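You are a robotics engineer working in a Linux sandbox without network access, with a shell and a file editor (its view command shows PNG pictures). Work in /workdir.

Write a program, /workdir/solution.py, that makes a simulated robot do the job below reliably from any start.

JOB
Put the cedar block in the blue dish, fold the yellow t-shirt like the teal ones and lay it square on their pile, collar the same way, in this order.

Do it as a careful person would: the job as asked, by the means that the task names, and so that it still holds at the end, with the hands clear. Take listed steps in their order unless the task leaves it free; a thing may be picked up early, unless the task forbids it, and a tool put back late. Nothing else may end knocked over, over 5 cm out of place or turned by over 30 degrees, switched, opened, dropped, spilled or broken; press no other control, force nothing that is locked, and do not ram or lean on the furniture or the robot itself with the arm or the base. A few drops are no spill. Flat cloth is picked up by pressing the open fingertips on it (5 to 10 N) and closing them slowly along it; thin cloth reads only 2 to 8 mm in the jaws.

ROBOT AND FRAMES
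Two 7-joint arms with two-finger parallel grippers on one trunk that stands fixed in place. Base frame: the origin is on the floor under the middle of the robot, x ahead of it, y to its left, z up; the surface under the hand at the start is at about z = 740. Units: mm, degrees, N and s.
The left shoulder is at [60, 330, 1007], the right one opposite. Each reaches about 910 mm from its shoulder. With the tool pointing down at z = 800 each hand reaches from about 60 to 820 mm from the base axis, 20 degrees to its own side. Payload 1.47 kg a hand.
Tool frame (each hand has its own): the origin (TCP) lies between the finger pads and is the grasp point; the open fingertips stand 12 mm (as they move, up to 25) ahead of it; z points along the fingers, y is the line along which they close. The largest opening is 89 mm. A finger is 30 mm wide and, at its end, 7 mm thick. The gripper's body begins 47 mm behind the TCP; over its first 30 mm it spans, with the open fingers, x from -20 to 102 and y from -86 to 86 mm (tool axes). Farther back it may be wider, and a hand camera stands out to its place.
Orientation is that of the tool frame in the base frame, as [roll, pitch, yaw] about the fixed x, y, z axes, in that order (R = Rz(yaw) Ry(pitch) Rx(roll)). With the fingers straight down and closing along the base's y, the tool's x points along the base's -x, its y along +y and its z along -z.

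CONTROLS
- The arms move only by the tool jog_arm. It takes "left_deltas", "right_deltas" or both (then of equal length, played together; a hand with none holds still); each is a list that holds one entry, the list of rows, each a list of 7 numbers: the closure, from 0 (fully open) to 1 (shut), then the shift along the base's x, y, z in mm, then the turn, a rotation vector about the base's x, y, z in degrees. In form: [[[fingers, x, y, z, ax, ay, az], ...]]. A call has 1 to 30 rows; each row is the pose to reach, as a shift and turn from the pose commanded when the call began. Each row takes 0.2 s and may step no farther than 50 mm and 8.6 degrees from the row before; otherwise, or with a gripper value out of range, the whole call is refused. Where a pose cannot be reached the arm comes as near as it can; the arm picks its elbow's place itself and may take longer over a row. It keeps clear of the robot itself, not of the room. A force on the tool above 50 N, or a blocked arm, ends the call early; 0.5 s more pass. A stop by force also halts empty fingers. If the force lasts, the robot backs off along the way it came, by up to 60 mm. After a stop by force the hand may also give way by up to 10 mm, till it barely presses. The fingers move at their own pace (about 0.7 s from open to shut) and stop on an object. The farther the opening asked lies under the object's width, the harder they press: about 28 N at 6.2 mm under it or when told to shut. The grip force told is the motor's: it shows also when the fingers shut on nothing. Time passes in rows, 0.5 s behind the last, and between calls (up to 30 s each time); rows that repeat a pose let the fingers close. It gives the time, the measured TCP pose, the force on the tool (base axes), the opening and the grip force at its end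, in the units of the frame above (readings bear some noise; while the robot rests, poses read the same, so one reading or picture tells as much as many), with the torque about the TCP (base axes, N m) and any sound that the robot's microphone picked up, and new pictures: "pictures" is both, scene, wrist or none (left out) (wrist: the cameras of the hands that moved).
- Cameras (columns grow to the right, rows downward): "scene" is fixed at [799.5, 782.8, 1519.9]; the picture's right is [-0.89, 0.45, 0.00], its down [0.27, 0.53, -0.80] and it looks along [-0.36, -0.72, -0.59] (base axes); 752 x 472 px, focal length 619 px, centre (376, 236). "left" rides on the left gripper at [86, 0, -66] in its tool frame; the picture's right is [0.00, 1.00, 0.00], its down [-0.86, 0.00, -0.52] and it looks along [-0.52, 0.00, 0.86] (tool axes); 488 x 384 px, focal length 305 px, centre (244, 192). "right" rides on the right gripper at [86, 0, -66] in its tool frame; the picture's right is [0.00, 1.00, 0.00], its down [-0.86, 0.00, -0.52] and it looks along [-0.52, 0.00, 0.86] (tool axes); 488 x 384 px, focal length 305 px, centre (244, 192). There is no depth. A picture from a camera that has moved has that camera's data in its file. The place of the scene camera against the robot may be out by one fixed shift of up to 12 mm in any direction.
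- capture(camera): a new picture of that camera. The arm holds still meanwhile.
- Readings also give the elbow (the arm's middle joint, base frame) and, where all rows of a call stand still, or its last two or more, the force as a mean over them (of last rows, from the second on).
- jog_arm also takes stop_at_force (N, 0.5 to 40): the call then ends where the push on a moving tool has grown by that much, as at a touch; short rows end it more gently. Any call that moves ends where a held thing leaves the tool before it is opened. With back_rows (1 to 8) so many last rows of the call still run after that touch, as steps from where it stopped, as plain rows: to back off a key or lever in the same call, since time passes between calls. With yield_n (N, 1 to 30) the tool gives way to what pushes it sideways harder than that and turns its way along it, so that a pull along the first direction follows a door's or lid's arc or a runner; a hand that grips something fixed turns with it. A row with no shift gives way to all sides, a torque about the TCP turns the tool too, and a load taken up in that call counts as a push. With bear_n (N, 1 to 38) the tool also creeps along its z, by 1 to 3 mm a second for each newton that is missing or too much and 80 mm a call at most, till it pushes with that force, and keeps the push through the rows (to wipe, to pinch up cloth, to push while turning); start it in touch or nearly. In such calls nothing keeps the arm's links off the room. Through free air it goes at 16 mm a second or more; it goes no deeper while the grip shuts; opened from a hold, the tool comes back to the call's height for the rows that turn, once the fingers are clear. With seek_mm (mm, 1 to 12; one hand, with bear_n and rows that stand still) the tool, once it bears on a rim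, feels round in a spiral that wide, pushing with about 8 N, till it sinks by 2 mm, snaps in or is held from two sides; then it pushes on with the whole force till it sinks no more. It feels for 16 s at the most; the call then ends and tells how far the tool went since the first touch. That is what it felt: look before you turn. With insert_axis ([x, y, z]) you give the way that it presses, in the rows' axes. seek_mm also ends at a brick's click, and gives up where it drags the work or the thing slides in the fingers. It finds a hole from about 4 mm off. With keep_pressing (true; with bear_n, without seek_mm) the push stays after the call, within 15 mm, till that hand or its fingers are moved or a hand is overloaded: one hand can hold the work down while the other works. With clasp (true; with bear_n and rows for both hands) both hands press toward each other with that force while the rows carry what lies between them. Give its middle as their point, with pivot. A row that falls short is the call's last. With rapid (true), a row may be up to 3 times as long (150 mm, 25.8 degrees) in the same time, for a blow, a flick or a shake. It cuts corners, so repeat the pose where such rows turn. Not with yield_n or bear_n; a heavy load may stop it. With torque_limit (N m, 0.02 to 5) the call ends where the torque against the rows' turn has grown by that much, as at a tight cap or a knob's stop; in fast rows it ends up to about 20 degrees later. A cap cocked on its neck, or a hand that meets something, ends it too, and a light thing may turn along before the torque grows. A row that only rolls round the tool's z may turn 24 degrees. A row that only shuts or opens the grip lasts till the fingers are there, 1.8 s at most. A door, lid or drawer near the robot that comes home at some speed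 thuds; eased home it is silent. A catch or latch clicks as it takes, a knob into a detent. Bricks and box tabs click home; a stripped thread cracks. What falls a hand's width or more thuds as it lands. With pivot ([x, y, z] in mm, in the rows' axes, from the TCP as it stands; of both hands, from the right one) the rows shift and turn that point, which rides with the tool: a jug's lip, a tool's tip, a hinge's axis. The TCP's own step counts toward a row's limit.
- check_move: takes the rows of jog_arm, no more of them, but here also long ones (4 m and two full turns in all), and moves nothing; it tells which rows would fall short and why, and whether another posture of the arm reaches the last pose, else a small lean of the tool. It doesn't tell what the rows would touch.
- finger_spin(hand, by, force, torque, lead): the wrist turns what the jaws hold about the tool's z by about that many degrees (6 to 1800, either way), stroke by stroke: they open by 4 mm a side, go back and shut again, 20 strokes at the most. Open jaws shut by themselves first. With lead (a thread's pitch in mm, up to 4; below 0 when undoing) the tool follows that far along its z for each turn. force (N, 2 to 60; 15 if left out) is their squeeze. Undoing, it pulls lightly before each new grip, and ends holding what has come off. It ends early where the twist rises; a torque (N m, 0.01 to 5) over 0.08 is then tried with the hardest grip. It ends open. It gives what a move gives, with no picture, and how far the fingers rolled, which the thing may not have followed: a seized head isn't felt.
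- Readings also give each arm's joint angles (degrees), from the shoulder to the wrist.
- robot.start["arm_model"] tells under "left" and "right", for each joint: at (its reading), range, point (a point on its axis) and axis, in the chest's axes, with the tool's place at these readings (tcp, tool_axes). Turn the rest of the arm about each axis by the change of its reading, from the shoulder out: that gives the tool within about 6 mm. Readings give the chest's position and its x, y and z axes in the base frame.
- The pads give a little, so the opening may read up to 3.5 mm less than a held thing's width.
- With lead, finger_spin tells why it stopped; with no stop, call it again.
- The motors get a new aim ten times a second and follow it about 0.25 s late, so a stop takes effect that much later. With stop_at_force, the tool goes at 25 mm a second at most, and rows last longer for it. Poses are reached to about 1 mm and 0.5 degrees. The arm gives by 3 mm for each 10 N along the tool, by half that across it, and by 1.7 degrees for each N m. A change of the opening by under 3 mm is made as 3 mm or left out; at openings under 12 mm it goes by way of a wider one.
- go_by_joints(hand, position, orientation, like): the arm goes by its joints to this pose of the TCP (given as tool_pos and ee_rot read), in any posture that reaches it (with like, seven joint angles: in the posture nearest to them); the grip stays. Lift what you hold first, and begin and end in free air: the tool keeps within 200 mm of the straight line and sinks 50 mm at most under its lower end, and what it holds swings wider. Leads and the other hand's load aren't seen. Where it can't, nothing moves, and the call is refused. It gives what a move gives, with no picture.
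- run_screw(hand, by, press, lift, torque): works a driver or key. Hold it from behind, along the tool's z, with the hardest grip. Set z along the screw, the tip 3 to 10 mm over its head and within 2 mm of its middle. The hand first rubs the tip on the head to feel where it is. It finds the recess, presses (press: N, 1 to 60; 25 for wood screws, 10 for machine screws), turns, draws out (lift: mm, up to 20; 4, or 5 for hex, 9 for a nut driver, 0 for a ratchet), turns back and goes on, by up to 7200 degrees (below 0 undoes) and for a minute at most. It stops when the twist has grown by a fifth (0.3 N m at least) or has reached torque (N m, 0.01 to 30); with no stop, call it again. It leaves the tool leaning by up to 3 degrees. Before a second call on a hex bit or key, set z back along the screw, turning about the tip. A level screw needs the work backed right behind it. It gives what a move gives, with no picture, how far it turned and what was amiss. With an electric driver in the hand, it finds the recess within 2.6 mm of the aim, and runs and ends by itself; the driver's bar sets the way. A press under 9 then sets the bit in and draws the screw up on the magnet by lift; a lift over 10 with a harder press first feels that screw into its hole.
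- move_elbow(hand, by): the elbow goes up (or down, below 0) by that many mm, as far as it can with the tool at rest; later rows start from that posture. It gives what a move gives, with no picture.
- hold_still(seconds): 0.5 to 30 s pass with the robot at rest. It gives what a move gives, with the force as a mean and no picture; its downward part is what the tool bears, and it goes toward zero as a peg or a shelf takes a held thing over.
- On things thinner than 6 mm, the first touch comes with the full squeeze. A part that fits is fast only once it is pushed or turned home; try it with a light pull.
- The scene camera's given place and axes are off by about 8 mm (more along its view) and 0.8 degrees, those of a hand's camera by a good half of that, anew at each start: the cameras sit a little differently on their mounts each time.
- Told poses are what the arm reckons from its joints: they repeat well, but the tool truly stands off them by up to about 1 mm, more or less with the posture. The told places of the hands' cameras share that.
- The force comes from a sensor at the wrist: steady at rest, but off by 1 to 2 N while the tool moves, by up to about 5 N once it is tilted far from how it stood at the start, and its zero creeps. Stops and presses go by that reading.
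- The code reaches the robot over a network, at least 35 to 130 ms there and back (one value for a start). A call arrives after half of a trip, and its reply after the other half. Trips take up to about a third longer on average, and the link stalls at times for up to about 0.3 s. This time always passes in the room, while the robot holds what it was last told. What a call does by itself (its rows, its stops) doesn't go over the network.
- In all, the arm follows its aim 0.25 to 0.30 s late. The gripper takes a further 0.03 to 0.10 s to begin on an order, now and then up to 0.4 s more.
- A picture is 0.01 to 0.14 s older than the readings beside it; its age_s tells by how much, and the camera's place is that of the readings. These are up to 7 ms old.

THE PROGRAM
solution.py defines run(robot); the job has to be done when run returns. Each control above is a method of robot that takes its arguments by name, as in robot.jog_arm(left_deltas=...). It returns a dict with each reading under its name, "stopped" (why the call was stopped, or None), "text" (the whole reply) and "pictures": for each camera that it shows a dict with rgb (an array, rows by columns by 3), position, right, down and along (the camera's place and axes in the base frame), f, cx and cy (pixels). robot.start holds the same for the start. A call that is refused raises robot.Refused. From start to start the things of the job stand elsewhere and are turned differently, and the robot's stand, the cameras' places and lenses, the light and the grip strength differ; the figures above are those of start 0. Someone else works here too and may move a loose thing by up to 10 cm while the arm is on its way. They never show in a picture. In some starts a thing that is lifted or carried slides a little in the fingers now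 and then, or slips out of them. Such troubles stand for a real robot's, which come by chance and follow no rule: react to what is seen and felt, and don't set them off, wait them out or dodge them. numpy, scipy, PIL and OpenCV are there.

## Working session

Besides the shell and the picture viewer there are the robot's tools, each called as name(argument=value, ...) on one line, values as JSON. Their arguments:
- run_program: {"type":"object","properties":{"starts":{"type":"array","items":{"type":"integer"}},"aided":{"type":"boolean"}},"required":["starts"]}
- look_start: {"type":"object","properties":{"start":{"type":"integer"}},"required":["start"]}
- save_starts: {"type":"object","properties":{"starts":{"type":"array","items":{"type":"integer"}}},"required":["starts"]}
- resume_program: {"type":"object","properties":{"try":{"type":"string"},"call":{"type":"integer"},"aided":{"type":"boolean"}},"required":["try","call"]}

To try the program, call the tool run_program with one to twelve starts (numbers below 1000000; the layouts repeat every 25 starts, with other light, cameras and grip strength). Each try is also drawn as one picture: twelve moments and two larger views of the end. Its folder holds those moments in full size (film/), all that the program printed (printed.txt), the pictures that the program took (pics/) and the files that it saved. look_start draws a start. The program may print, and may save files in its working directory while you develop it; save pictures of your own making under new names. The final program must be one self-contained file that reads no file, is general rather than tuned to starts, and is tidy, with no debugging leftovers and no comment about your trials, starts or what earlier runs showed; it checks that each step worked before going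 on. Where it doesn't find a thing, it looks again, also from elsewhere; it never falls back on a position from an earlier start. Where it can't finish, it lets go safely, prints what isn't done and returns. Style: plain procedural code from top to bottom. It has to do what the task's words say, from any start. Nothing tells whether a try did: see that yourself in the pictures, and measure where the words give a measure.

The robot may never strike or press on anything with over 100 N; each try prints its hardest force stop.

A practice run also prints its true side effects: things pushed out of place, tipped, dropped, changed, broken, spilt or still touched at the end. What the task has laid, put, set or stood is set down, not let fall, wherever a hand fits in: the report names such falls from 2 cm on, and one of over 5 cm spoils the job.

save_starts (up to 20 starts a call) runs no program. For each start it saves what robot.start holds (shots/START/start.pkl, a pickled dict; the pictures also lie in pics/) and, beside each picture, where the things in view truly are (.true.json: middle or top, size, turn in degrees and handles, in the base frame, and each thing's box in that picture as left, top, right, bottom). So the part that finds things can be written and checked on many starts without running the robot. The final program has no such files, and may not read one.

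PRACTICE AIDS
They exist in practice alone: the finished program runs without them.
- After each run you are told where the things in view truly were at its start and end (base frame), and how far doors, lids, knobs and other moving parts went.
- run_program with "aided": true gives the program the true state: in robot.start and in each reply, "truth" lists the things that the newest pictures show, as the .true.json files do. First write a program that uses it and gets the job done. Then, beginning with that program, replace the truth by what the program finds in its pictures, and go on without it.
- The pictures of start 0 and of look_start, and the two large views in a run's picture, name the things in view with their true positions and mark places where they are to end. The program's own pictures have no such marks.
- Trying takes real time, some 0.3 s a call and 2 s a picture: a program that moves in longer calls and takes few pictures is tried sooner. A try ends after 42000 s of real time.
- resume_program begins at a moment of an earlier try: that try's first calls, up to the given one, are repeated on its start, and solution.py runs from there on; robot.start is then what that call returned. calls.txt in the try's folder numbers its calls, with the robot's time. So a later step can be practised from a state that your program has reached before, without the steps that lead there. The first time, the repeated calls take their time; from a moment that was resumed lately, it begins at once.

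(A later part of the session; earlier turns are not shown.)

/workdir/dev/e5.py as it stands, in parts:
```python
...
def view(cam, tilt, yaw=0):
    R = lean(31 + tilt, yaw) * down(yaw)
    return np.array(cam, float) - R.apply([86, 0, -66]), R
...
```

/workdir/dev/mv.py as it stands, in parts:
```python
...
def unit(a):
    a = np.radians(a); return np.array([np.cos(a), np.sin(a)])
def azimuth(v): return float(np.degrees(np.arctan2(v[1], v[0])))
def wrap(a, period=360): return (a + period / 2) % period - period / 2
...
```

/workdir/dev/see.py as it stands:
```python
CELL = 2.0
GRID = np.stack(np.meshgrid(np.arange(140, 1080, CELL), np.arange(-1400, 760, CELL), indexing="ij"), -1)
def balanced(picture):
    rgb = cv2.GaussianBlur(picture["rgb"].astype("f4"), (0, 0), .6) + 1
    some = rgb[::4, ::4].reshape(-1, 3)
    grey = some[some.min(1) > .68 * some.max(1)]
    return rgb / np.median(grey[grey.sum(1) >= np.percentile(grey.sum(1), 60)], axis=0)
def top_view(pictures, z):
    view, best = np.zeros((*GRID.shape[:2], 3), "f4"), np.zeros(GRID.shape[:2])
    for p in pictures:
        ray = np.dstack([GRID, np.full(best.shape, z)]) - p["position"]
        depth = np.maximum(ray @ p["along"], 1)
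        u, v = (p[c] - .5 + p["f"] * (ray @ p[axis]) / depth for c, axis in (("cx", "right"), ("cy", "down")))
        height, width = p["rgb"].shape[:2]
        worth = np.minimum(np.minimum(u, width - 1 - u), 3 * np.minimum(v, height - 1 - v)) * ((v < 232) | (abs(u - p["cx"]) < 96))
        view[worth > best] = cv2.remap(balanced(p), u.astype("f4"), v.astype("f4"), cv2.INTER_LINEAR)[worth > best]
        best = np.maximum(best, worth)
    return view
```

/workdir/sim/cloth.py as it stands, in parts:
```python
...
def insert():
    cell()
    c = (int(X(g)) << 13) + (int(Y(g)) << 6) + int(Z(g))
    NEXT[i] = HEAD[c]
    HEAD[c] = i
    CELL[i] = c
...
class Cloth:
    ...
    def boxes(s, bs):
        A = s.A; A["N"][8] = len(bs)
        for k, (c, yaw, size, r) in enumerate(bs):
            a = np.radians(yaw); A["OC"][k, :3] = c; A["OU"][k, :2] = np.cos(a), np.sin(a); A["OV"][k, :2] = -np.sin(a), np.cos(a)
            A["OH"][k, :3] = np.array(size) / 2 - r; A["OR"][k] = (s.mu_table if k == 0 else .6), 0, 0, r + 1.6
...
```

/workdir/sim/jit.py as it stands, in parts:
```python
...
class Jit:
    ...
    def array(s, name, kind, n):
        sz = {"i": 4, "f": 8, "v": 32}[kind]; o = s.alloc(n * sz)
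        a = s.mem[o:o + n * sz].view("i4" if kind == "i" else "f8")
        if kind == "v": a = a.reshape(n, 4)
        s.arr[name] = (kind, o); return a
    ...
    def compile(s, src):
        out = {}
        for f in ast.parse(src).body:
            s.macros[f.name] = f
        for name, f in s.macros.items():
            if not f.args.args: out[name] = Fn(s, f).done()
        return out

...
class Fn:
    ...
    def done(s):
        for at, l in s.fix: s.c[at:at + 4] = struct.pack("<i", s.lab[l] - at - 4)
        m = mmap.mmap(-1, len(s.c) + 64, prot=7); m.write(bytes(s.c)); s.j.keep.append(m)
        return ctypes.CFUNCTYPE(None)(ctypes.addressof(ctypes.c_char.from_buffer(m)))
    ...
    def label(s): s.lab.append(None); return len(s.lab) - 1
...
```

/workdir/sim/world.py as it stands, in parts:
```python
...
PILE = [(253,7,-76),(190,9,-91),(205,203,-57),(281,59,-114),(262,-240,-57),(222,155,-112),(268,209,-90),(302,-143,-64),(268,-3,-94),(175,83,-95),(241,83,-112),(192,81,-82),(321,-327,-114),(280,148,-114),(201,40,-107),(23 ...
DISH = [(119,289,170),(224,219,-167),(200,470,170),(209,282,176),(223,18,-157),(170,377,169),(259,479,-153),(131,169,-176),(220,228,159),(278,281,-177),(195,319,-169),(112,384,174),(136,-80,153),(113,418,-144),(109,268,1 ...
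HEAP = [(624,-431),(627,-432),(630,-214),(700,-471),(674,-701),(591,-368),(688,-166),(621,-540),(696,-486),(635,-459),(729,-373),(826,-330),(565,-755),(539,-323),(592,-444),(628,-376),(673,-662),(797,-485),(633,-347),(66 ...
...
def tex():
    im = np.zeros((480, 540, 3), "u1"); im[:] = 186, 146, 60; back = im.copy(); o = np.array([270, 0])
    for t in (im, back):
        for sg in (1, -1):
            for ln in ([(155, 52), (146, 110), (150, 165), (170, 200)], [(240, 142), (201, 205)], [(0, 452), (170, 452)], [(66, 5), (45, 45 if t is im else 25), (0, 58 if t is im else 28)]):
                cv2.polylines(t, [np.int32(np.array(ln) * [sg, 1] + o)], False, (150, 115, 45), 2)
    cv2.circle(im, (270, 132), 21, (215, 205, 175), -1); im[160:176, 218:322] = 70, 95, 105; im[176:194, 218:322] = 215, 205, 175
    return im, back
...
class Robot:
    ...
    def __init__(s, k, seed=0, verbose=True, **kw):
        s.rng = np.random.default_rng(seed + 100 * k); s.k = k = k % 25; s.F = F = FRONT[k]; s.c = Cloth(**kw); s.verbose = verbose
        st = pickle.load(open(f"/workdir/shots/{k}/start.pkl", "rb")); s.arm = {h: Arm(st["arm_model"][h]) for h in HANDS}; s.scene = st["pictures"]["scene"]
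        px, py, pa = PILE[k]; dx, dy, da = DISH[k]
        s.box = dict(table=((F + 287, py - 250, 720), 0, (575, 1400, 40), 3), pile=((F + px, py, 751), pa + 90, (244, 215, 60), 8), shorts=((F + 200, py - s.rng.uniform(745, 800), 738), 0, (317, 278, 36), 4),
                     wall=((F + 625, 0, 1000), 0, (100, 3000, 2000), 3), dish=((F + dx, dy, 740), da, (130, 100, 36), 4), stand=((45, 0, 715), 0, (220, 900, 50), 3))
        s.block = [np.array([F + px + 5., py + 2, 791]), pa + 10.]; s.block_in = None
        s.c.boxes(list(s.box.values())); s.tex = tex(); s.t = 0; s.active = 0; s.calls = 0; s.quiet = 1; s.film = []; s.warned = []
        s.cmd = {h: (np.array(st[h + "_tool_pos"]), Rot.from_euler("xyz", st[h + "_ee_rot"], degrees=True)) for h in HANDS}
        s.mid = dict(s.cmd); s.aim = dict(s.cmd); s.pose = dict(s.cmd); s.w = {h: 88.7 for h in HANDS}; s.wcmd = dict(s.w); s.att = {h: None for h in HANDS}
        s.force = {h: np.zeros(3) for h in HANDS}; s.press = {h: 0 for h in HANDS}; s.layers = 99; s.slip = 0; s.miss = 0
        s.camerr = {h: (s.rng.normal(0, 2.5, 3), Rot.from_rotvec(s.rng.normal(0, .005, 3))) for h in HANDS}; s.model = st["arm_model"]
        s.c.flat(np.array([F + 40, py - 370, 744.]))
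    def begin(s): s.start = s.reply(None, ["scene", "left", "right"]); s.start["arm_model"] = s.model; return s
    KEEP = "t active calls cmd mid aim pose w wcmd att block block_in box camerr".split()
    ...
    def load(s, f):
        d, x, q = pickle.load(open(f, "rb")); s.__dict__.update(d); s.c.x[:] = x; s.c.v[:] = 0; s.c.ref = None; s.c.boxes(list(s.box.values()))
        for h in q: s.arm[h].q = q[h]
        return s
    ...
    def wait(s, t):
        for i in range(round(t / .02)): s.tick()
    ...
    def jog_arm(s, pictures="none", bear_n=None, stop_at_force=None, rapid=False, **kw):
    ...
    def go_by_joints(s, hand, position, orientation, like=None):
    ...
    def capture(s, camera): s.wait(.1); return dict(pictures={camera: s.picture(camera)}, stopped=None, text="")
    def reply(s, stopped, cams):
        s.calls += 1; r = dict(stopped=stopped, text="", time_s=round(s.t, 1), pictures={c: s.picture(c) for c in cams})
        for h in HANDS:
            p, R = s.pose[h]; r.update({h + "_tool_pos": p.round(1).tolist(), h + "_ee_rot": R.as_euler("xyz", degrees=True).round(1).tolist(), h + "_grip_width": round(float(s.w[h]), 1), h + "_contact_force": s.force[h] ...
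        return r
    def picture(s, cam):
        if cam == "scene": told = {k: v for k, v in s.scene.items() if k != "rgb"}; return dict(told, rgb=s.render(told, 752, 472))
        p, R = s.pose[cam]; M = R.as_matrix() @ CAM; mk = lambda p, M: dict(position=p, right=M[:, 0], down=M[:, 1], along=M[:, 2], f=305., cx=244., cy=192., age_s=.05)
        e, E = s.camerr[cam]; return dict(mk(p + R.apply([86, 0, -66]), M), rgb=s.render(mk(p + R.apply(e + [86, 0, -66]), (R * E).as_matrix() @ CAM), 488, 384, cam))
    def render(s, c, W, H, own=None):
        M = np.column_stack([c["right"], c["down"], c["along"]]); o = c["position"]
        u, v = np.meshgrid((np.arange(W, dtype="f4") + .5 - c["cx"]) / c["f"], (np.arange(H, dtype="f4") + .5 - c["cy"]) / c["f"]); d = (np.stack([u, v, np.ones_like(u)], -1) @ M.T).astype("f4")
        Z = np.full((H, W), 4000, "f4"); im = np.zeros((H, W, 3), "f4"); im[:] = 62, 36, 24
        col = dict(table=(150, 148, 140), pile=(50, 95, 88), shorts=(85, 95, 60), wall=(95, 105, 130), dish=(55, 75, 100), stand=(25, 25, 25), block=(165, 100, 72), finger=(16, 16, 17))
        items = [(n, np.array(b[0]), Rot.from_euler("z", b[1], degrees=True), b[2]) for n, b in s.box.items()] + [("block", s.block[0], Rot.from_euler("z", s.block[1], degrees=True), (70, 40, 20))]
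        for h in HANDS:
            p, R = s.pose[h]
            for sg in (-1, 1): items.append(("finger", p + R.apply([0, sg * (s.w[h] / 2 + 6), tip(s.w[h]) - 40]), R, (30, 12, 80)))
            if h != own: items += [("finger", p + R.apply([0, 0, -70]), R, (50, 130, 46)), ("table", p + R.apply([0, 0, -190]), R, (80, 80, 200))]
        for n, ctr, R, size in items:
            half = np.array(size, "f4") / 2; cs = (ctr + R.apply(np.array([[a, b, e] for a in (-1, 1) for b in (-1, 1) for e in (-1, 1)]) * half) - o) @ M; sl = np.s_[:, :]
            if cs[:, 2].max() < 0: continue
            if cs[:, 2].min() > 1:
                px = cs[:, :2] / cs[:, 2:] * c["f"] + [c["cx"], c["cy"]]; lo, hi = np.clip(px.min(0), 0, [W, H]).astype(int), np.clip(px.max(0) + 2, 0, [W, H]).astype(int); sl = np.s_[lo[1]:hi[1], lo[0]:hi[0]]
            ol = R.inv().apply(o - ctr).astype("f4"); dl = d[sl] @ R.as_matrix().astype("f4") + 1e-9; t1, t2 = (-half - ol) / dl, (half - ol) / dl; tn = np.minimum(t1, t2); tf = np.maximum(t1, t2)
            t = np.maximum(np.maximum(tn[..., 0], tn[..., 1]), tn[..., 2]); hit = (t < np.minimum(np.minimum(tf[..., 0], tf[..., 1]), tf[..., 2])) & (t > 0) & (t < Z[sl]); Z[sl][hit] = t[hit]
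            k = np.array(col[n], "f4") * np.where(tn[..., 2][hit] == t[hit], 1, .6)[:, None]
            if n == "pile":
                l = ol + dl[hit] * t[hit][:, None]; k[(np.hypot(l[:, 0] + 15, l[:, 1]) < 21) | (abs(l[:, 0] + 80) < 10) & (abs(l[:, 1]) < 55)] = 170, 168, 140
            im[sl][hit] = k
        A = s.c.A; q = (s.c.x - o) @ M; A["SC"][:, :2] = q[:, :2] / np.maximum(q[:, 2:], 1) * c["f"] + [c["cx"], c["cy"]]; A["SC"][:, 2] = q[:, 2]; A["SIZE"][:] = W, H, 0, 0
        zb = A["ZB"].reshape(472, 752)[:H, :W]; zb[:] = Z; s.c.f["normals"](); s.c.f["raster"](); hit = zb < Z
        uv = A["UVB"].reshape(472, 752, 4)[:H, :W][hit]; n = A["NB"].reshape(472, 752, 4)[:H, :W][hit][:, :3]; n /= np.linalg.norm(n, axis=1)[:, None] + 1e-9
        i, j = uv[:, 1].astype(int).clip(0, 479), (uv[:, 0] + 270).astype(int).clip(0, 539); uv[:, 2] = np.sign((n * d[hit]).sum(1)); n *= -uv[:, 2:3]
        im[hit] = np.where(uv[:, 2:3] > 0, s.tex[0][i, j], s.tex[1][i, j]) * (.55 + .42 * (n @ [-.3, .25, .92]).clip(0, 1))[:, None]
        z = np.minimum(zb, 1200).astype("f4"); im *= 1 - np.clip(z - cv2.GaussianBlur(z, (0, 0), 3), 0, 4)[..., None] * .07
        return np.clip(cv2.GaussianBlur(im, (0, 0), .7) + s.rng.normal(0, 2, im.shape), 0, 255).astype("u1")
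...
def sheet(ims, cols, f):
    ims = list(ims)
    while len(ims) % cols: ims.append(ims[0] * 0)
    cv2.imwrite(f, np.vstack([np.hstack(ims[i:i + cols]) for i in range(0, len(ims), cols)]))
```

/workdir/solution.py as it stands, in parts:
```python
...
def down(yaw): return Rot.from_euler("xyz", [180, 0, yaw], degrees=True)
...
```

```bash
cd /workdir; cat >> dev/see.py <<'E'
def coloured(view, low, high, least):
    hue, saturation, value = cv2.split(cv2.cvtColor(view, cv2.COLOR_RGB2HSV))
    return (hue > low) & (hue < high) & (saturation > least) & (value > .12)
def pale(view):
    return (view.min(2) > .74 * view.max(2)) & (view.max(2) > .45)
def blobs(mask):
    labels, count = ndi.label(mask)
    return [labels == 1 + k for k in np.argsort(-np.bincount(labels.ravel())[1:])[:3]]
def largest(mask):
    found = blobs(ndi.binary_closing(ndi.binary_opening(mask), iterations=3))
    return ndi.binary_fill_holes(found[0]) if found else mask & False
def rectangle(mask):
    centre, size, angle = cv2.minAreaRect(GRID[mask].astype("f4"))
    return np.array(centre), angle + 90 * (size[1] > size[0]), sorted(size)[::-1]
def print_pose(view, garment):
    parts = [GRID[b] for b in blobs(ndi.binary_opening(pale(view) & ndi.binary_erosion(garment, iterations=4)))[:2]]
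    band, sun = sorted(parts, key=lambda p: -np.linalg.eigvalsh(np.cov(p.T))[1])
    axis = np.linalg.eigh(np.cov(band.T))[1][:, 0]
    axis *= np.sign(axis @ (sun.mean(0) - band.mean(0)))
    return band, sun, axis
E
cat > tmp/p2.py <<'E'
import pickle,sys,numpy as np,cv2
sys.path.insert(0,'sim'); from world import FRONT,PILE,DISH,HEAP
exec(open('dev/mv.py').read()); exec(open('dev/see.py').read())
ims=[]
for k in (0,2,4,6,11,12,13,16,17,18,21,23):
    P=pickle.load(open(f'runs/008_start{k}/pics.pkl','rb')); T={t['name']:t for t in P[2][1]}; F=FRONT[k]; pc=np.array([F+PILE[k][0],PILE[k][1]]); pa=PILE[k][2]+90
    for i in (2,3):
        p=P[i][0]
        if abs(p['position'][1]-pc[1])>340: continue
        on=(GRID[...,0]>F)&(GRID[...,0]<F+570)&(np.linalg.norm(GRID-pc,axis=2)<400)
        v=top_view([p],795); b=largest(coloured(v,5,31,.33)&on); bc,ba,bs=rectangle(b); tb=T['cedar block']
        v=top_view([p],775); t=largest(coloured(v,150,196,.25)&on); c,a,s=rectangle(t)
        v=top_view([p],781); band,sun,ax=print_pose(v,t); e=unit(pa); M=np.array([e,unit(pa+90)])
        q=GRID[t]; mom=np.degrees(np.angle(-(((q-q.mean(0))@[1,1j])**4).sum()))/4
        print(k,i,'block',(bc-tb['centre'][:2]).round(),round(wrap(ba-tb['yaw'],180)),np.round(bs),'| pile',(M@(c-pc)).round(),(M@(q.mean(0)-pc)).round(),round(wrap(a-pa,180),1),round(wrap(mom-pa,90),1),np.round(s),'| band',(M@(band.mean(0)-pc)).round(),round(wrap(azimuth(ax)-pa),1),np.ptp(band@M.T,axis=0).round(),len(band)*4,'sun',(M@(sun.mean(0)-band.mean(0))).round(),len(sun)*4)
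        if len(ims)<12:
            ij=(pc-GRID[0,0])/2; W=cv2.getRotationMatrix2D((ij[1],ij[0]),-pa+180,2); W[:,2]+=[160-ij[1],160-ij[0]]
            im=cv2.warpAffine(np.clip(v[...,::-1]*200,0,255).astype('u1'),W,(320,320),flags=cv2.INTER_CUBIC); cv2.rectangle(im,(160-107,160-122),(160+107,160+122),(0,0,255)); ims.append(im)
cv2.imwrite('tmp/a.png',np.vstack([np.hstack(ims[i:i+6]) for i in (0,6)]))
E
timeout 200 python3 tmp/p2.py
```

```text
0 2 block [-109.  369.] 66 [178.  52.] | pile [-5. -0.] [-4.  1.] 0.0 -2.5 [232. 212.] | band [-87.   4.] -1.0 [ 32. 121.] 3288 sun [53.  1.] 1780
0 3 block [-2. -9.] 3 [71. 48.] | pile [-9. -9.] [-7. -9.] 0.0 -2.6 [227. 201.] | band [-86.  -2.] -1.2 [ 34. 119.] 3244 sun [50. -2.] 1760
2 2 block [-81. 357.] 46 [206.  74.] | pile [-5. -0.] [-4.  1.] 0.7 -1.3 [229. 206.] | band [-86.   3.] 0.3 [ 31. 118.] 3044 sun [51.  2.] 1588
4 3 block [-101.  358.] 47 [190.  70.] | pile [-1.  2.] [-1.  3.] 0.4 -2.2 [233. 208.] | band [-84.   8.] -0.7 [ 32. 121.] 3180 sun [52.  0.] 1704
6 2 block [-3.  8.] 2 [69. 44.] | pile [-6.  7.] [-4.  8.] 1.1 -0.9 [230. 202.] | band [-86.  11.] 0.2 [ 30. 118.] 3148 sun [51.  0.] 1676
11 2 block [-77. 377.] 72 [178.  36.] | pile [-5. -0.] [-4.  0.] -0.7 -2.1 [231. 209.] | band [-86.   3.] -0.8 [ 32. 121.] 3288 sun [52.  1.] 1784
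12 3 block [-99. 381.] -77 [126.  32.] | pile [-11.  -2.] [-10.  -1.] 0.4 -1.6 [228. 202.] | band [-91.   4.] -0.1 [ 31. 120.] 3120 sun [51. -0.] 1668
13 2 block [-46. 366.] -77 [152.  64.] | pile [-2. -3.] [-1. -3.] 0.0 -2.0 [228. 202.] | band [-83.   3.] -0.5 [ 30. 119.] 3128 sun [51. -1.] 1596
16 2 block [-29. 342.] 56 [442.  76.] | pile [-10.   5.] [-9.  5.] -0.2 -1.7 [228. 218.] | band [-91.   3.] -0.5 [ 34. 121.] 3432 sun [51.  4.] 1772
16 3 block [-206.  279.] 56 [192.  42.] | pile [-18.  -5.] [-17.  -4.] 0.6 -1.7 [231. 202.] | band [-96.   0.] -0.3 [ 34. 120.] 3272 sun [50.  0.] 1724
17 2 block [-2.  0.] 0 [75. 48.] | pile [-7.  2.] [-6.  3.] -0.4 -2.0 [234. 212.] | band [-86.   4.] -1.0 [ 34. 120.] 3332 sun [51.  2.] 1780
17 3 block [-11.  -7.] -1 [69. 49.] | pile [-15. -10.] [-13.  -9.] 1.0 -3.5 [232. 200.] | band [-93.  -1.] -2.0 [ 33. 118.] 3076 sun [50. -3.] 1612
18 2 block [-6.  1.] 0 [70. 43.] | pile [-9. -4.] [-8. -2.] 0.8 -1.5 [231. 205.] | band [-91.   2.] 0.2 [ 31. 121.] 3240 sun [52.  1.] 1716
21 2 block [-93. 350.] 84 [216.  92.] | pile [-3. -8.] [-2. -7.] 0.2 -2.2 [228. 201.] | band [-83.  -1.] -0.8 [ 32. 120.] 3208 sun [50. -1.] 1672
23 2 block [-118.  370.] 90 [131.  41.] | pile [-7.  3.] [-6.  4.] -1.1 -2.8 [231. 208.] | band [-86.   7.] -1.5 [ 35. 121.] 3332 sun [51.  1.] 1792
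23 3 block [8. 3.] -3 [72. 46.] | pile [3. 1.] [5. 1.] -1.1 -2.8 [234. 210.] | band [-78.  10.] -1.5 [ 33. 121.] 3228 sun [52. -3.] 1760
```

View /workdir/tmp/a.png

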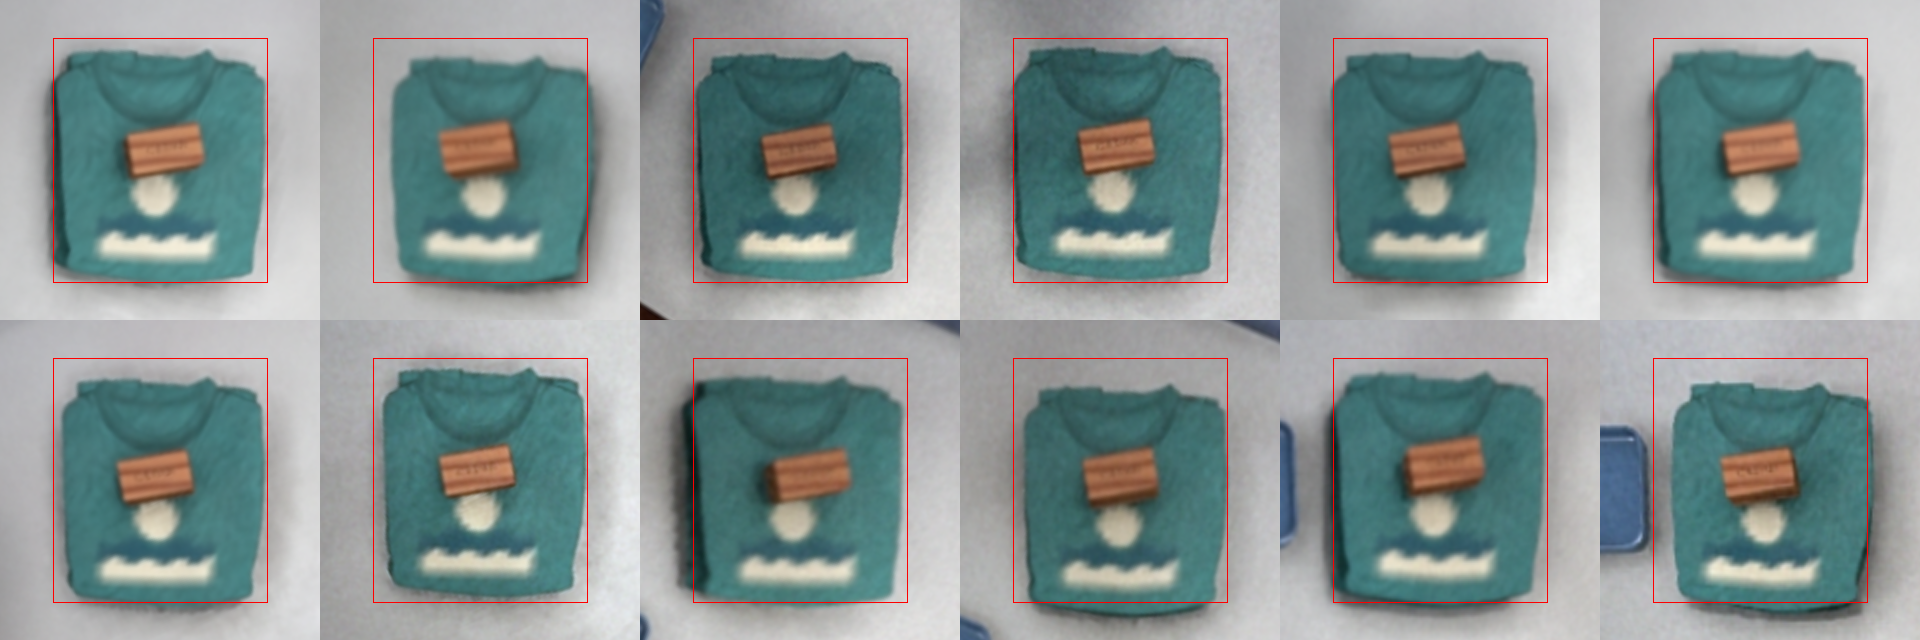

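```bash
cd /workdir; python3 - <<'E'
import pickle,sys,numpy as np
sys.path.insert(0,'sim'); from world import Arm
s=pickle.load(open('shots/0/start.pkl','rb')); m=s['arm_model']['right']; print(np.array(m['range']).round().tolist())
a=Arm(m)
for q4 in (20,30,140,150,160,170):
    P=a.fk(np.radians([0,0,0,q4,0,60,0]))[2]; print(q4,np.linalg.norm(P[5]-P[1]).round(),P[1].round(),P[5].round())
E
sed -n 80,400p sim/cloth.py | grep -n "def \|class " ; grep -n "def flat" -A10 sim/cloth.py; grep -h "grip_width\|left the tool" -r runs/007_start13/printed.txt | head -5; head -30 runs/007_start13/printed.txt | cut -c1-220
```

```text
[[-175.0, 175.0], [-116.0, 118.0], [-175.0, 175.0], [-3.0, 181.0], [-175.0, 175.0], [-95.0, 178.0], [-175.0, 175.0]]
20 649.0 [  60. -330. 1007.] [ 157. -330. 1648.]
30 648.0 [  60. -330. 1007.] [ 217. -330. 1635.]
140 342.0 [  60. -330. 1007.] [ 392. -330. 1087.]
150 293.0 [  60. -330. 1007.] [ 351. -330. 1042.]
160 243.0 [  60. -330. 1007.] [ 303. -330. 1005.]
170 191.0 [  60. -330. 1007.] [ 248. -330.  976.]
47:def segs():
59:def keep():
70:def narrow():
109:def sub():
165:def push():
170:def normals():
179:def raster():
201:for m in ("obstacle", "cell", "span", "insert", "segs", "keep", "push"): SRC = SRC.replace(f"def {m}():", f"def {m}(_):")
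203:class Cloth:
204:    def __init__(s, lb=15., thick=3.2, mu=.5, mu_table=.6, drag=1.5, air=.004, dt=.0005, sp=15., squash=.02):
207:        def orient(T, sign):
221:        def cot(a, b): return (a * b).sum(1) / abs(a[:, 0] * b[:, 1] - a[:, 1] * b[:, 0])
236:    def boxes(s, bs):
241:    def flat(s, at, yaw=0., face=-1):
245:    def step(s, n):
252:    def near(s, a, d): return np.argmin(np.hypot(s.uv[:, 0] - a, s.uv[:, 1] - d))
320:    def flat(s, at, yaw=0., face=-1):
321-        """collar at `at`, hem toward azimuth yaw; face=+1 chest up"""
322-        a = np.radians(yaw); d = np.array([np.cos(a), np.sin(a)]); w = np.array([-d[1], d[0]]) * face
323-        s.x[:, :2] = at[:2] + np.outer(s.uv[:, 1], d) + np.outer(s.uv[:, 0], w); s.x[:, 2] = at[2] + s.side * face * .9; s.v[:] = 0; s.ref = None
324-    def step(s, n):
325-        f = s.f
326-        for k in range(n // 4):
327-            if s.ref is not None: d = s.x - s.ref; d = d[s.edges[::7, 0]]
328-            if s.ref is None or s.age >= 12 or np.abs(d - d.mean(0)).max() > 3.5 and s.age >= 3: f["broad"](); f["normals"](); s.ref = s.x.copy(); s.age = 0
329-            s.age += 1; f["narrow"]()
330-            for i in range(4): f["sub"]()
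```

```bash
cd /workdir; cat > dev/core.py <<'E'
"""Put the cedar block in the blue dish, then fold the yellow t-shirt and lay it on the teal pile.

The shirt is opened by hanging it from its corners until it lies flat with the chest up. It is then
folded in half, and its sides are folded under as it is draped on the pile. The hand cameras look at
it after every step, and what they show decides the next one. Units: mm, degrees, N.
"""
import cv2
import numpy as np
from scipy import ndimage as ndi
from scipy.spatial.transform import Rotation as Rot

HANDS = ("left", "right")
SHOULDER = {"left": np.array([60.0, 330, 1007]), "right": np.array([60.0, -330, 1007])}
WRIST_RANGE = (230, 636)  # distances from the shoulder that the wrist can keep
CAMERA = np.array([86.0, 0, -66])  # place of a hand's camera in the tool frame
CAMERA_DIP = 31  # angle between that camera's view and the fingers
TABLE = 740.0
OPEN, PINCH_GAP = 89.0, 40.0
CELL = 2.0  # the table is mapped from above on this grid
GRID = np.stack(np.meshgrid(np.arange(140, 1080, CELL), np.arange(-1400, 760, CELL), indexing="ij"), -1)

# Lowest hue, highest hue and least saturation, with the table taken as grey.
CEDAR, YELLOW, TEAL, BLUE, OTHER = (5, 31, .33), (31, 60, .3), (150, 196, .25), (200, 224, .22), (60, 260, .18)

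# The t-shirt, measured down from the top of its collar and out from its centre line.
LENGTH, HALF_WIDTH, PRINT_DEPTH, FOLD_DEPTH, DIAGONAL = 467, 170, 184, 236, 580

arms = {}  # the robot, and each hand's pose, opening and camera corrections
room = {}  # what is known of the table and the things on it
exec(open("/workdir/dev/hooks.py").read()) #H


# ---------------------------------------------------------------- geometry

def unit(degrees):
    return np.stack([np.cos(np.radians(degrees)), np.sin(np.radians(degrees))], -1)


def azimuth(v):
    return np.degrees(np.arctan2(v[..., 1], v[..., 0]))


def length(v):
    return np.linalg.norm(v, axis=-1)


def wrap(degrees, period=360):
    return (degrees + period / 2) % period - period / 2


def shifted(origin, heading, ahead, left=0):
    """The point so far ahead of and to the left of origin, as seen along heading."""
    return origin + np.asarray(ahead)[..., None] * unit(heading) + np.asarray(left)[..., None] * unit(heading + 90)


def local(points, origin, heading):
    """How far points lie ahead of and to the left of origin."""
    return (points - origin) @ unit(heading), (points - origin) @ unit(heading + 90)


def attitude(yaw, tilt=0):
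    """Fingers down with the camera toward yaw, their tips swung that way by tilt."""
    return Rot.from_euler("xyz", [180, -tilt, yaw], degrees=True)


def fingertips(gap):
    """How far the fingertips stand ahead of the TCP."""
    return 25 - 13 * (gap / OPEN) ** 2


def overreach(offset, axis):
    """By how much the wrist leaves its range with the TCP at offset from the shoulder and the tool along axis."""
    d = offset - 247 * axis
    along = (d * axis).sum(-1)
    wrist = np.hypot(along, np.sqrt(np.maximum((d * d).sum(-1) - along ** 2, 0)) - 76)
    return np.maximum(0, np.maximum(wrist - WRIST_RANGE[1], WRIST_RANGE[0] - wrist))


def within_reach(hand, point, rot):
    """The orientation nearest to rot, leaning from or toward the shoulder, in which the hand reaches point."""
    offset = point - SHOULDER[hand]
    leans = np.arange(-40, 100)
    turns = Rot.from_rotvec(np.outer(leans, [*unit(azimuth(offset) - 90), 0]), degrees=True)
    return turns[int(np.argmin(100 * overreach(offset, turns.apply(rot.apply([0, 0, 1]))) + abs(leans)))] * rot


def pinch_table():
    """Best yaw, tilt and cost of a pinch with level fingertips, by distance (cm) and wanted closing line (5 degrees).

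    Angles count from the direction away from the shoulder.
    """
    yaw, tilt = (a.ravel() for a in np.meshgrid(np.arange(-90, 91, 5.), np.arange(-30, 57, 2.)))
    axis = np.column_stack([unit(yaw) * np.sin(np.radians(tilt))[:, None], -np.cos(np.radians(tilt))])
    askew = wrap(yaw + 90 - np.arange(0, 180, 5)[:, None], 180)
    table = []
    for distance in range(0, 1000, 10):
        miss = overreach(np.array([distance, 0, TABLE + 20 - SHOULDER["left"][2]]), axis)
        cost = (askew / 12) ** 2 + (tilt / 10) ** 2 + abs(yaw) / 100 + np.where(miss > 0, 1000 + 10 * miss, 0)
        table.append(np.column_stack([yaw[cost.argmin(1)], tilt[cost.argmin(1)], cost.min(1)]))
    return np.array(table)


PINCHES = pinch_table()


def pinch_pose(hand, xy, closing):
    """Yaw, tilt and cost of a pinch at xy that closes as nearly as can be along the given azimuth."""
    offset = xy - SHOULDER[hand][:2]
    best = PINCHES[np.minimum(np.ceil(length(offset) / 10), 99).astype(int),
                   np.round((closing - azimuth(offset)) / 5).astype(int) % 36]
    return best[..., 0] + azimuth(offset), best[..., 1], best[..., 2]


# ---------------------------------------------------------------- moving

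def note(reply):
    for hand in HANDS:
        if hand + "_tool_pos" in reply:
            arms[hand].update(at=np.array(reply[hand + "_tool_pos"], float), width=reply[hand + "_grip_width"],
                              rot=Rot.from_euler("xyz", reply[hand + "_ee_rot"], degrees=True))
    heard(reply) #D
    return reply


def pose(hand):
    return arms[hand]["at"], arms[hand]["rot"], arms[hand]["gap"]


def play(rows, **options):
    """One call of jog_arm; rows gives each hand's poses as (place, orientation, opening)."""
    deltas = {}
    for hand, poses in rows.items():
        at, rot, _ = pose(hand)
        deltas[hand + "_deltas"] = [[[float(v) for v in (1 - gap / OPEN, *(p - at), *(r * rot.inv()).as_rotvec(degrees=True))]
                                     for p, r, gap in poses]]
        arms[hand]["gap"] = poses[-1][2]
    return note(arms["robot"].jog_arm(**deltas, **{"pictures": "none", **options}))


def between(start, goal, step):
    """Rows that take the hands from one stop to the next."""
    turn = {h: (goal[h][1] * start[h][1].inv()).as_rotvec(degrees=True) for h in goal}
    count = int(np.ceil(max(max(1, length(goal[h][0] - start[h][0]) / step, length(turn[h]) / 8.4) for h in goal)))
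    return [{h: (start[h][0] + t * (goal[h][0] - start[h][0]), Rot.from_rotvec(t * turn[h], degrees=True) * start[h][1], goal[h][2])
             for h in goal} for t in np.arange(1, count + 1) / count]


def move(stops, step=48, **options):
    """Go through stops, each a dict of the hands' poses. A stop that can't be reached is passed over."""
    hands = list(stops[0])
    while True:
        legs = [between(a, b, step) for a, b in zip([{h: pose(h) for h in hands}] + stops, stops)]
        rows = [(number, row) for number, leg in enumerate(legs) for row in leg]
        sent = rows[:30]
        reply = play({h: [row[h] for _, row in sent] for h in hands}, **options)
        off = [max(length(row[h][0] - arms[h]["at"]) for h in hands) for _, row in sent]
        if reply["stopped"]:
            return reply
        if off[-1] < 12:
            stops = stops[rows[30][0]:] if len(rows) > 30 else []
        else:
            log("SHORT", np.argmin(off), "of", len(off), round(off[-1]), reply["text"][:300]) #D
            stops = stops[sent[int(np.argmin(off))][0] + 1:]
        if not stops:
            return reply


def grip(hands, gap):
    play({h: [(*pose(h)[:2], gap)] * 2 for h in hands})


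def touch_down(hand):
    """Lower the hand slowly until it meets something; tells whether it did."""
    at, rot, gap = pose(hand)
    for _ in range(2):
        at = arms[hand]["at"]
        if play({hand: [(at - [0, 0, 3 * k], rot, gap) for k in range(1, 31)]}, stop_at_force=3)["stopped"]:
            return True
    return False


def camera_pose(place, tilt, yaw=0):
    """The hand's pose that puts its camera at place, looking down and by tilt toward yaw."""
    rot = attitude(yaw, CAMERA_DIP + tilt)
    return np.array(place, float) - rot.apply(CAMERA), rot, OPEN


# ---------------------------------------------------------------- seeing

def photos(stops):
    """Move, and take a picture with each hand that moved, corrected for its camera's colour cast and mount."""
    reply = move(stops + stops[-1:], pictures="wrist")
    shots = {}
    for hand in stops[0]:
        shot = dict(reply["pictures"].get(hand) or arms["robot"].capture(camera=hand)["pictures"][hand])
        keep(hand, shot, reply) #D
        rgb = cv2.GaussianBlur(shot["rgb"].astype("f4"), (0, 0), .6) + 1
        if "grey" not in arms[hand]:
            grey = rgb[rgb.min(2) > .68 * rgb.max(2)]
            arms[hand]["grey"] = np.median(grey[grey.sum(1) >= np.percentile(grey.sum(1), 60)], axis=0)
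        shot["rgb"] = rgb / arms[hand]["grey"]
        shot["position"] = shot["position"] + arms[hand]["mount"] @ np.array([shot["down"], shot["right"]])
        shots[hand] = shot
    return shots


def top_view(shots, z):
    """Hue, saturation and brightness over GRID at height z; zero where nothing is seen."""
    view, best = np.zeros((*GRID.shape[:2], 3), "f4"), np.zeros(GRID.shape[:2])
    for shot in shots:
        ray = np.dstack([GRID, np.full(best.shape, z)]) - shot["position"]
        depth = np.maximum(ray @ shot["along"], 1)
        u, v = (shot[c] - .5 + shot["f"] * (ray @ shot[axis]) / depth for c, axis in (("cx", "right"), ("cy", "down")))
        rows, columns = shot["rgb"].shape[:2]
        beside_fingers = (v < shot["cy"] + 44) | (abs(u - shot["cx"]) < 100)
        worth = np.minimum(np.minimum(u, columns - 1 - u), 8 * np.minimum(v, rows - 1 - v)) * beside_fingers
        view[worth > best] = cv2.remap(shot["rgb"], u.astype("f4"), v.astype("f4"), cv2.INTER_LINEAR)[worth > best]
        best = np.maximum(best, worth)
    return cv2.cvtColor(view, cv2.COLOR_RGB2HSV)


def coloured(view, colour):
    return (view[..., 0] > colour[0]) & (view[..., 0] < colour[1]) & (view[..., 1] > colour[2]) & (view[..., 2] > .1)


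def pale(view, saturation):
    return (view[..., 1] < saturation) & (view[..., 2] > .4)


def blobs(mask):
    """The few largest patches of a mask."""
    labels, _ = ndi.label(ndi.binary_opening(mask))
    return [labels == 1 + k for k in np.argsort(-np.bincount(labels.ravel())[1:])[:4]]


def patch(view, colour, margin=5):
    """The largest patch of a colour that lies at least margin inside the table's edge, with its holes filled."""
    mask = ndi.binary_opening(coloured(view, colour) & (room["inside"] > margin))
    found = blobs(ndi.binary_closing(mask, iterations=3))
    return ndi.binary_fill_holes(found[0]) if found else mask


def area(mask):
    return mask.sum() * CELL ** 2


def at_points(chart, points):
    """The values of a chart over GRID at these points."""
    index = np.clip(np.round((points - GRID[0, 0]) / CELL).astype(int), 0, np.array(chart.shape) - 1)
    return chart[index[..., 0], index[..., 1]]


def rectangle(mask):
    """Centre, direction of the long side, length and width of the least rectangle round a mask."""
    centre, size, angle = cv2.minAreaRect(GRID[mask].astype("f4"))
    return np.array(centre), angle + 90 * (size[1] > size[0]), max(size), min(size)


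def find_box(shots, colour, z, sides):
    """Centre and direction of the thing of this colour, if it shows with about these sides."""
    mask = patch(top_view(shots, z), colour)
    if area(mask) > .4 * sides[0] * sides[1]:
        centre, angle, long, short = rectangle(mask)
        log("box", colour, centre.round(), round(angle), round(long), round(short)) #D
        if abs(long - sides[0]) < 25 and abs(short - sides[1]) < 25:
            return centre, angle
    return None


def find_print(view, garment):
    """Centre of the print's white band and the direction of the collar, if the print lies flat and in full view."""
    white = [GRID[b] for b in blobs(pale(view, .28) & ndi.binary_erosion(garment, iterations=4))[:2]]
    if len(white) < 2 or len(white[1]) * CELL ** 2 < 600:
        return None
    band, sun = sorted(white, key=lambda points: -np.trace(np.cov(points.T)))
    centre = band.mean(0)
    heading = azimuth(np.linalg.eigh(np.cov(band.T))[1][:, 0])
    heading += 180 * (local(sun.mean(0), centre, heading)[0] < 0)
    up, aside = local(sun.mean(0), centre, heading)
    log("print", centre.round(), round(wrap(heading), 1), "sun", round(up), round(aside), "band", np.ptp(local(band, centre, heading), axis=1).round(), len(band) * 4, len(sun) * 4) #D
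    if 36 < up < 66 and abs(aside) < 12 and np.ptp(local(band, centre, heading)[1]) > 88:
        return centre, wrap(heading)
    return None


def corners(shirt):
    """The corners of the shirt's outline, each as (place, outward azimuth, sharpness); a straight edge would score 0.5."""
    disc = cv2.getStructuringElement(cv2.MORPH_ELLIPSE, (41, 41)).astype("f4")
    sharp = (1 - cv2.filter2D(shirt.astype("f4"), -1, disc / disc.sum())) * shirt
    points, found = GRID[shirt], []
    while sharp.max() > .58:
        place = GRID.reshape(-1, 2)[sharp.argmax()]
        found.append((place, azimuth(place - points[length(points - place) < 55].mean(0)), sharp.max()))
        sharp[length(GRID - place) < 55] = 0
    return found


def cover(shirt, origin, heading, ahead, left):
    """The share of a rectangle, given by its ranges ahead and to the left of origin, that the shirt covers."""
    return at_points(shirt, shifted(origin, heading, *np.meshgrid(np.linspace(*ahead, 15), np.linspace(*left, 15)))).mean()


def find_hem(shirt, chest):
    """The two corners that look most like the hem: (score up to 1, its middle, the way into the shirt, half its width)."""
    best = (0, None, 0, 0)
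    places = [place for place, _, _ in corners(shirt)]
    for a in places:
        for b in places:
            middle, heading, half = (a + b) / 2, azimuth(a - b) - 90, length(a - b) / 2
            if .7 * HALF_WIDTH < half < 1.12 * HALF_WIDTH and (chest is None or local(chest[0], middle, heading)[0] > 170):
                score = (cover(shirt, middle, heading, (25, 130), (20 - half, half - 20))
                         - cover(shirt, middle, heading, (-50, -20), (-half, half))
                         - cover(shirt, middle, heading, (0, 80), (half + 25, half + 50)) / 2
                         - cover(shirt, middle, heading, (0, 80), (-half - 50, -half - 25)) / 2 - abs(half - HALF_WIDTH) / 300)
                best = max(best, (score, middle, heading, half), key=lambda entry: entry[0])
    return best


# ---------------------------------------------------------------- the room

def unfold_arms():
    """Bring both arms into an elbow-up posture with the cameras in front."""
    for hand, place, like in (("left", [400, 480, 1100], [-15, -30, 0, 110, 0, 80, 0]),
                              ("right", [430, -380, 1130], [-5, -35, 0, 115, 0, 70, 0])):
        note(arms["robot"].go_by_joints(hand=hand, position=place, orientation=[180, 0, 0], like=like))


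def calibrate_cameras():
    """Turn each camera about the vertical: how far the table seems to shift tells the error of its mount."""
    yaws = (-35, 35)
    pairs = [photos([{"left": camera_pose([400, 220, 1350], 12, yaw), "right": camera_pose([400, -480, 1350], 12, yaw)}])
             for yaw in yaws]
    for hand in HANDS:
        views = [top_view([pair[hand]], TABLE) for pair in pairs]
        both = ndi.binary_erosion((views[0][..., 2] > 0) & (views[1][..., 2] > 0), iterations=16)
        window = ndi.gaussian_filter(both.astype("f4"), 6)
        charts = [ndi.gaussian_laplace(view[..., 2], 2) * window for view in views]
        match = cv2.matchTemplate(np.pad(charts[1], 12), charts[0], cv2.TM_CCORR)
        shift = (np.array(np.unravel_index(ndi.zoom(match, 97 / 25).argmax(), (97, 97))) / 4 - 12) * CELL
        turned = [np.column_stack([unit(yaw), unit(yaw + 90)]) for yaw in yaws]
        arms[hand]["mount"] = np.linalg.solve(turned[1] - turned[0], shift)
        log("mount", hand, arms[hand]["mount"].round(1)) #D


def overview(y, x=None):
    """Pictures from high above with one camera over y and the other one beside it."""
    x = max(room["front"] + 30, 320) if x is None else x
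    tilt = np.clip(azimuth(np.array([660, room.get("back", 950) + 15 - x])) - 32, 2, 14)
    ys = {"left": y, "right": min(y - 450, -200)} if y > -20 else {"left": max(y + 450, 60), "right": max(y, -720)}
    clear = {h: (arms[h]["at"] + [0, 0, 90 * (arms[h]["at"][2] < TABLE + 200)], *pose(h)[1:]) for h in HANDS}
    return list(photos([clear, {h: camera_pose([x, ys[h], 1400], tilt) for h in HANDS}]).values())


def map_table(shots):
    """Find the table's edges; tells whether it was seen."""
    found = blobs(pale(top_view(shots, TABLE), .12))
    if not found or area(found[0]) < 2e5:
        return False
    points = GRID[found[0]]
    low, high = np.percentile(points, .15, axis=0), np.percentile(points, 99.85, axis=0)
    room.update(front=low[0], back=high[0], inside=np.minimum(GRID - low, high - GRID).min(2))
    log("table", low, high) #D
    return True


def map_things(shots):
    """Find the pile, and how far each place on the table is from the things that stay there."""
    view = top_view(shots, room["pile_top"] - 5)
    pile = patch(view, TEAL)
    chest = find_print(view, pile)
    if chest is None or area(pile) < 35000:
        return False
    room["pile"] = (rectangle(pile)[0], chest[1])
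    room["from_pile"] = ndi.distance_transform_edt(~pile) * CELL
    view = top_view(shots, TABLE + 12)
    others = coloured(view, OTHER) & ~patch(view, YELLOW) & (room["inside"] > 10) & (room["from_pile"] > 30)
    taken = pile | ndi.binary_opening(others, iterations=3)
    room["free"] = (ndi.distance_transform_edt(~taken) - ndi.distance_transform_edt(taken)) * CELL
    log("pile", room["pile"], rectangle(pile)) #D
    return True


def search(found, places):
    """Look from one place after another until found(pictures) gives something; the pictures add up."""
    shots = []
    for place in places:
        shots = overview(*place) + shots
        result = found(shots)
        if result:
            return result
    return None


def surface(xy):
    """The height of what lies under and close round xy."""
    if at_points(room["from_pile"], xy) < 40:
        return room["pile_top"]
    return TABLE + 16 * (at_points(room["free"], xy) < 30)


# ---------------------------------------------------------------- the block

def block_and_dish(shots):
    block, dish = find_box(shots, CEDAR, room["pile_top"] + 10, (70, 42)), find_box(shots, BLUE, TABLE + 14, (130, 100))
    return (block, dish) if block and dish else None


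def block_grip(block, dish):
    """The easiest way to take the block and to set it along the dish: hand, yaw from its length, tilt, yaw in the dish."""
    ways = []
    for hand in HANDS:
        offsets = [np.array([*xy, z]) - SHOULDER[hand] for xy, z in ((block[0], TABLE + 55), (dish[0], TABLE + 25))]
        for turn in (0, 90, 180, 270):
            for askew in (0, -20, 20):
                yaws = (block[1] + turn, block[1] + wrap(dish[1] - block[1], 180) + turn + askew)
                twist = max(abs(wrap(yaw - azimuth(offset))) for yaw, offset in zip(yaws, offsets))
                for tilt in range(-20, 46, 5):
                    miss = sum(overreach(offset, attitude(yaw, tilt).apply([0, 0, 1])) for yaw, offset in zip(yaws, offsets))
                    cost = 5 * miss + abs(tilt) + abs(askew) / 2 + turn % 180 / 4 + twist / 20 + max(0, twist - 120)
                    ways.append((cost, hand, turn, tilt, turn + askew))
    return min(ways)[1:]


def peek(hand, point, rot, gap):
    """A close picture of point, from a little way back along the fingers."""
    place = np.array(point) - rot.apply([17, 0, 174])
    return list(photos([{hand: (place, within_reach(hand, place, rot), gap)}]).values())


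def home_in(hand, thing, colour, z, sides, turn, tilt):
    """Look closely at a thing until it is seen where it was last taken to be; gives its centre and direction."""
    for _ in range(4):
        seen = find_box(peek(hand, [*thing[0], z], attitude(thing[1] + turn, tilt), arms[hand]["gap"]), colour, z, sides)
        if seen is None:
            return None
        moved = length(seen[0] - thing[0])
        thing = (seen[0], thing[1] + wrap(seen[1] - thing[1], 180))
        if moved < 20:
            return thing
    return None


def find_dish_holding(hand, dish, turn, tilt):
    """Home in on the dish, with wider looks round its last place if it has been moved away."""
    for step in ([0, 0], [0, 90], [0, -90], [90, 0], [-90, 0]):
        seen = home_in(hand, (dish[0] + step, dish[1]), BLUE, TABLE + 14, (130, 100), turn, tilt)
        if seen:
            return seen
    return None


def carry_block(block, dish):
    """One attempt at taking the block and setting it down in the dish."""
    hand, turn, tilt, turn_in_dish = block_grip(block, dish)
    log("block grip", hand, turn, tilt, turn_in_dish) #D
    other = HANDS[hand == "left"]
    move([{other: camera_pose([340, SHOULDER[other][1] * 1.6, 1350], 10)}])
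    width = 70 if turn % 180 else 40
    gap = arms[hand]["gap"] = min(width + 26, OPEN)
    on_pile = at_points(patch(top_view(room["shots"], room["pile_top"]), TEAL), block[0])
    under = room["pile_top"] if on_pile else TABLE
    block = home_in(hand, block, CEDAR, under + 12, (70, 42), turn, tilt)
    if block is None:
        return
    rot = attitude(block[1] + turn, tilt)
    aim = np.array([*block[0], under + 8]) - rot.apply([0, 0, 20])
    move([{hand: (aim + [0, 0, 40], rot, gap)}])
    if not touch_down(hand):
        return
    felt = arms[hand]["at"][2] + rot.apply([-15 * np.sign(tilt), 0, fingertips(gap)])[2]
    log("felt", felt) #D
    taken_at = arms[hand]["at"] + [0, 0, fingertips(width) - fingertips(gap) + 3]
    move([{hand: (taken_at, rot, gap)}])
    grip([hand], width - 12)
    if abs(arms[hand]["width"] - width + 2) > 5:
        grip([hand], gap)
        return
    if on_pile:
        room["pile_top"] = felt
    move([{hand: (taken_at + [0, 0, 45], rot, width - 12)}])
    dish = find_dish_holding(hand, (dish[0], block[1] + wrap(dish[1] - block[1], 180)), turn_in_dish, tilt)
    if dish:
        rot = attitude(dish[1] + turn_in_dish, tilt)
        aim = np.array([*dish[0], TABLE + 8]) - rot.apply([0, 0, 20])
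    move([{hand: (aim + [0, 0, 35], rot, width - 12)}])
    if arms[hand]["width"] > width - 8:
        touch_down(hand)
    grip([hand], width + 10)


def put_block_in_dish():
    for attempt in range(6):
        def found(shots):
            room["shots"] = shots
            return block_and_dish(shots)
        seen = search(found, [(room.get("dish_y", 250) - 100,), (-150,), (420,), (150, 450), (-450,)])
        if seen is None:
            return False
        block, dish = seen
        room["dish_y"] = dish[0][1]
        lying = find_box(room["shots"], CEDAR, TABLE + 18, (70, 42)) or block
        ahead, left = local(lying[0], *dish)
        log("block in dish?", round(ahead), round(left)) #D
        if abs(ahead) < 24 and abs(left) < 17 and abs(wrap(lying[1] - dish[1], 180)) < 40:
            return True
        if attempt < 5:
            carry_block(block, dish)
    return False


# ---------------------------------------------------------------- handling cloth

def pinch_cost(hand, xy, closing):
    """How awkward a pinch at xy is: for reach, for the table's edges and for things under the fingers or the hand."""
    _, tilt, cost = pinch_pose(hand, xy, closing)
    behind = shifted(xy, azimuth(xy - SHOULDER[hand][:2]), -70)
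    return (cost + np.clip(45 - at_points(room["free"], xy), 0, 60) ** 2 / 15
            + np.maximum(0, 40 - at_points(room["inside"], xy)) ** 2 / 10
            + np.maximum(0, xy[..., 0] + 125 - tilt - room["back"]) ** 2 / 10
            + (tilt > 36) * np.maximum(0, 50 - at_points(room["from_pile"], behind)))


def carry_cost(hand, xy, z):
    """How awkward it is to hold cloth at this place."""
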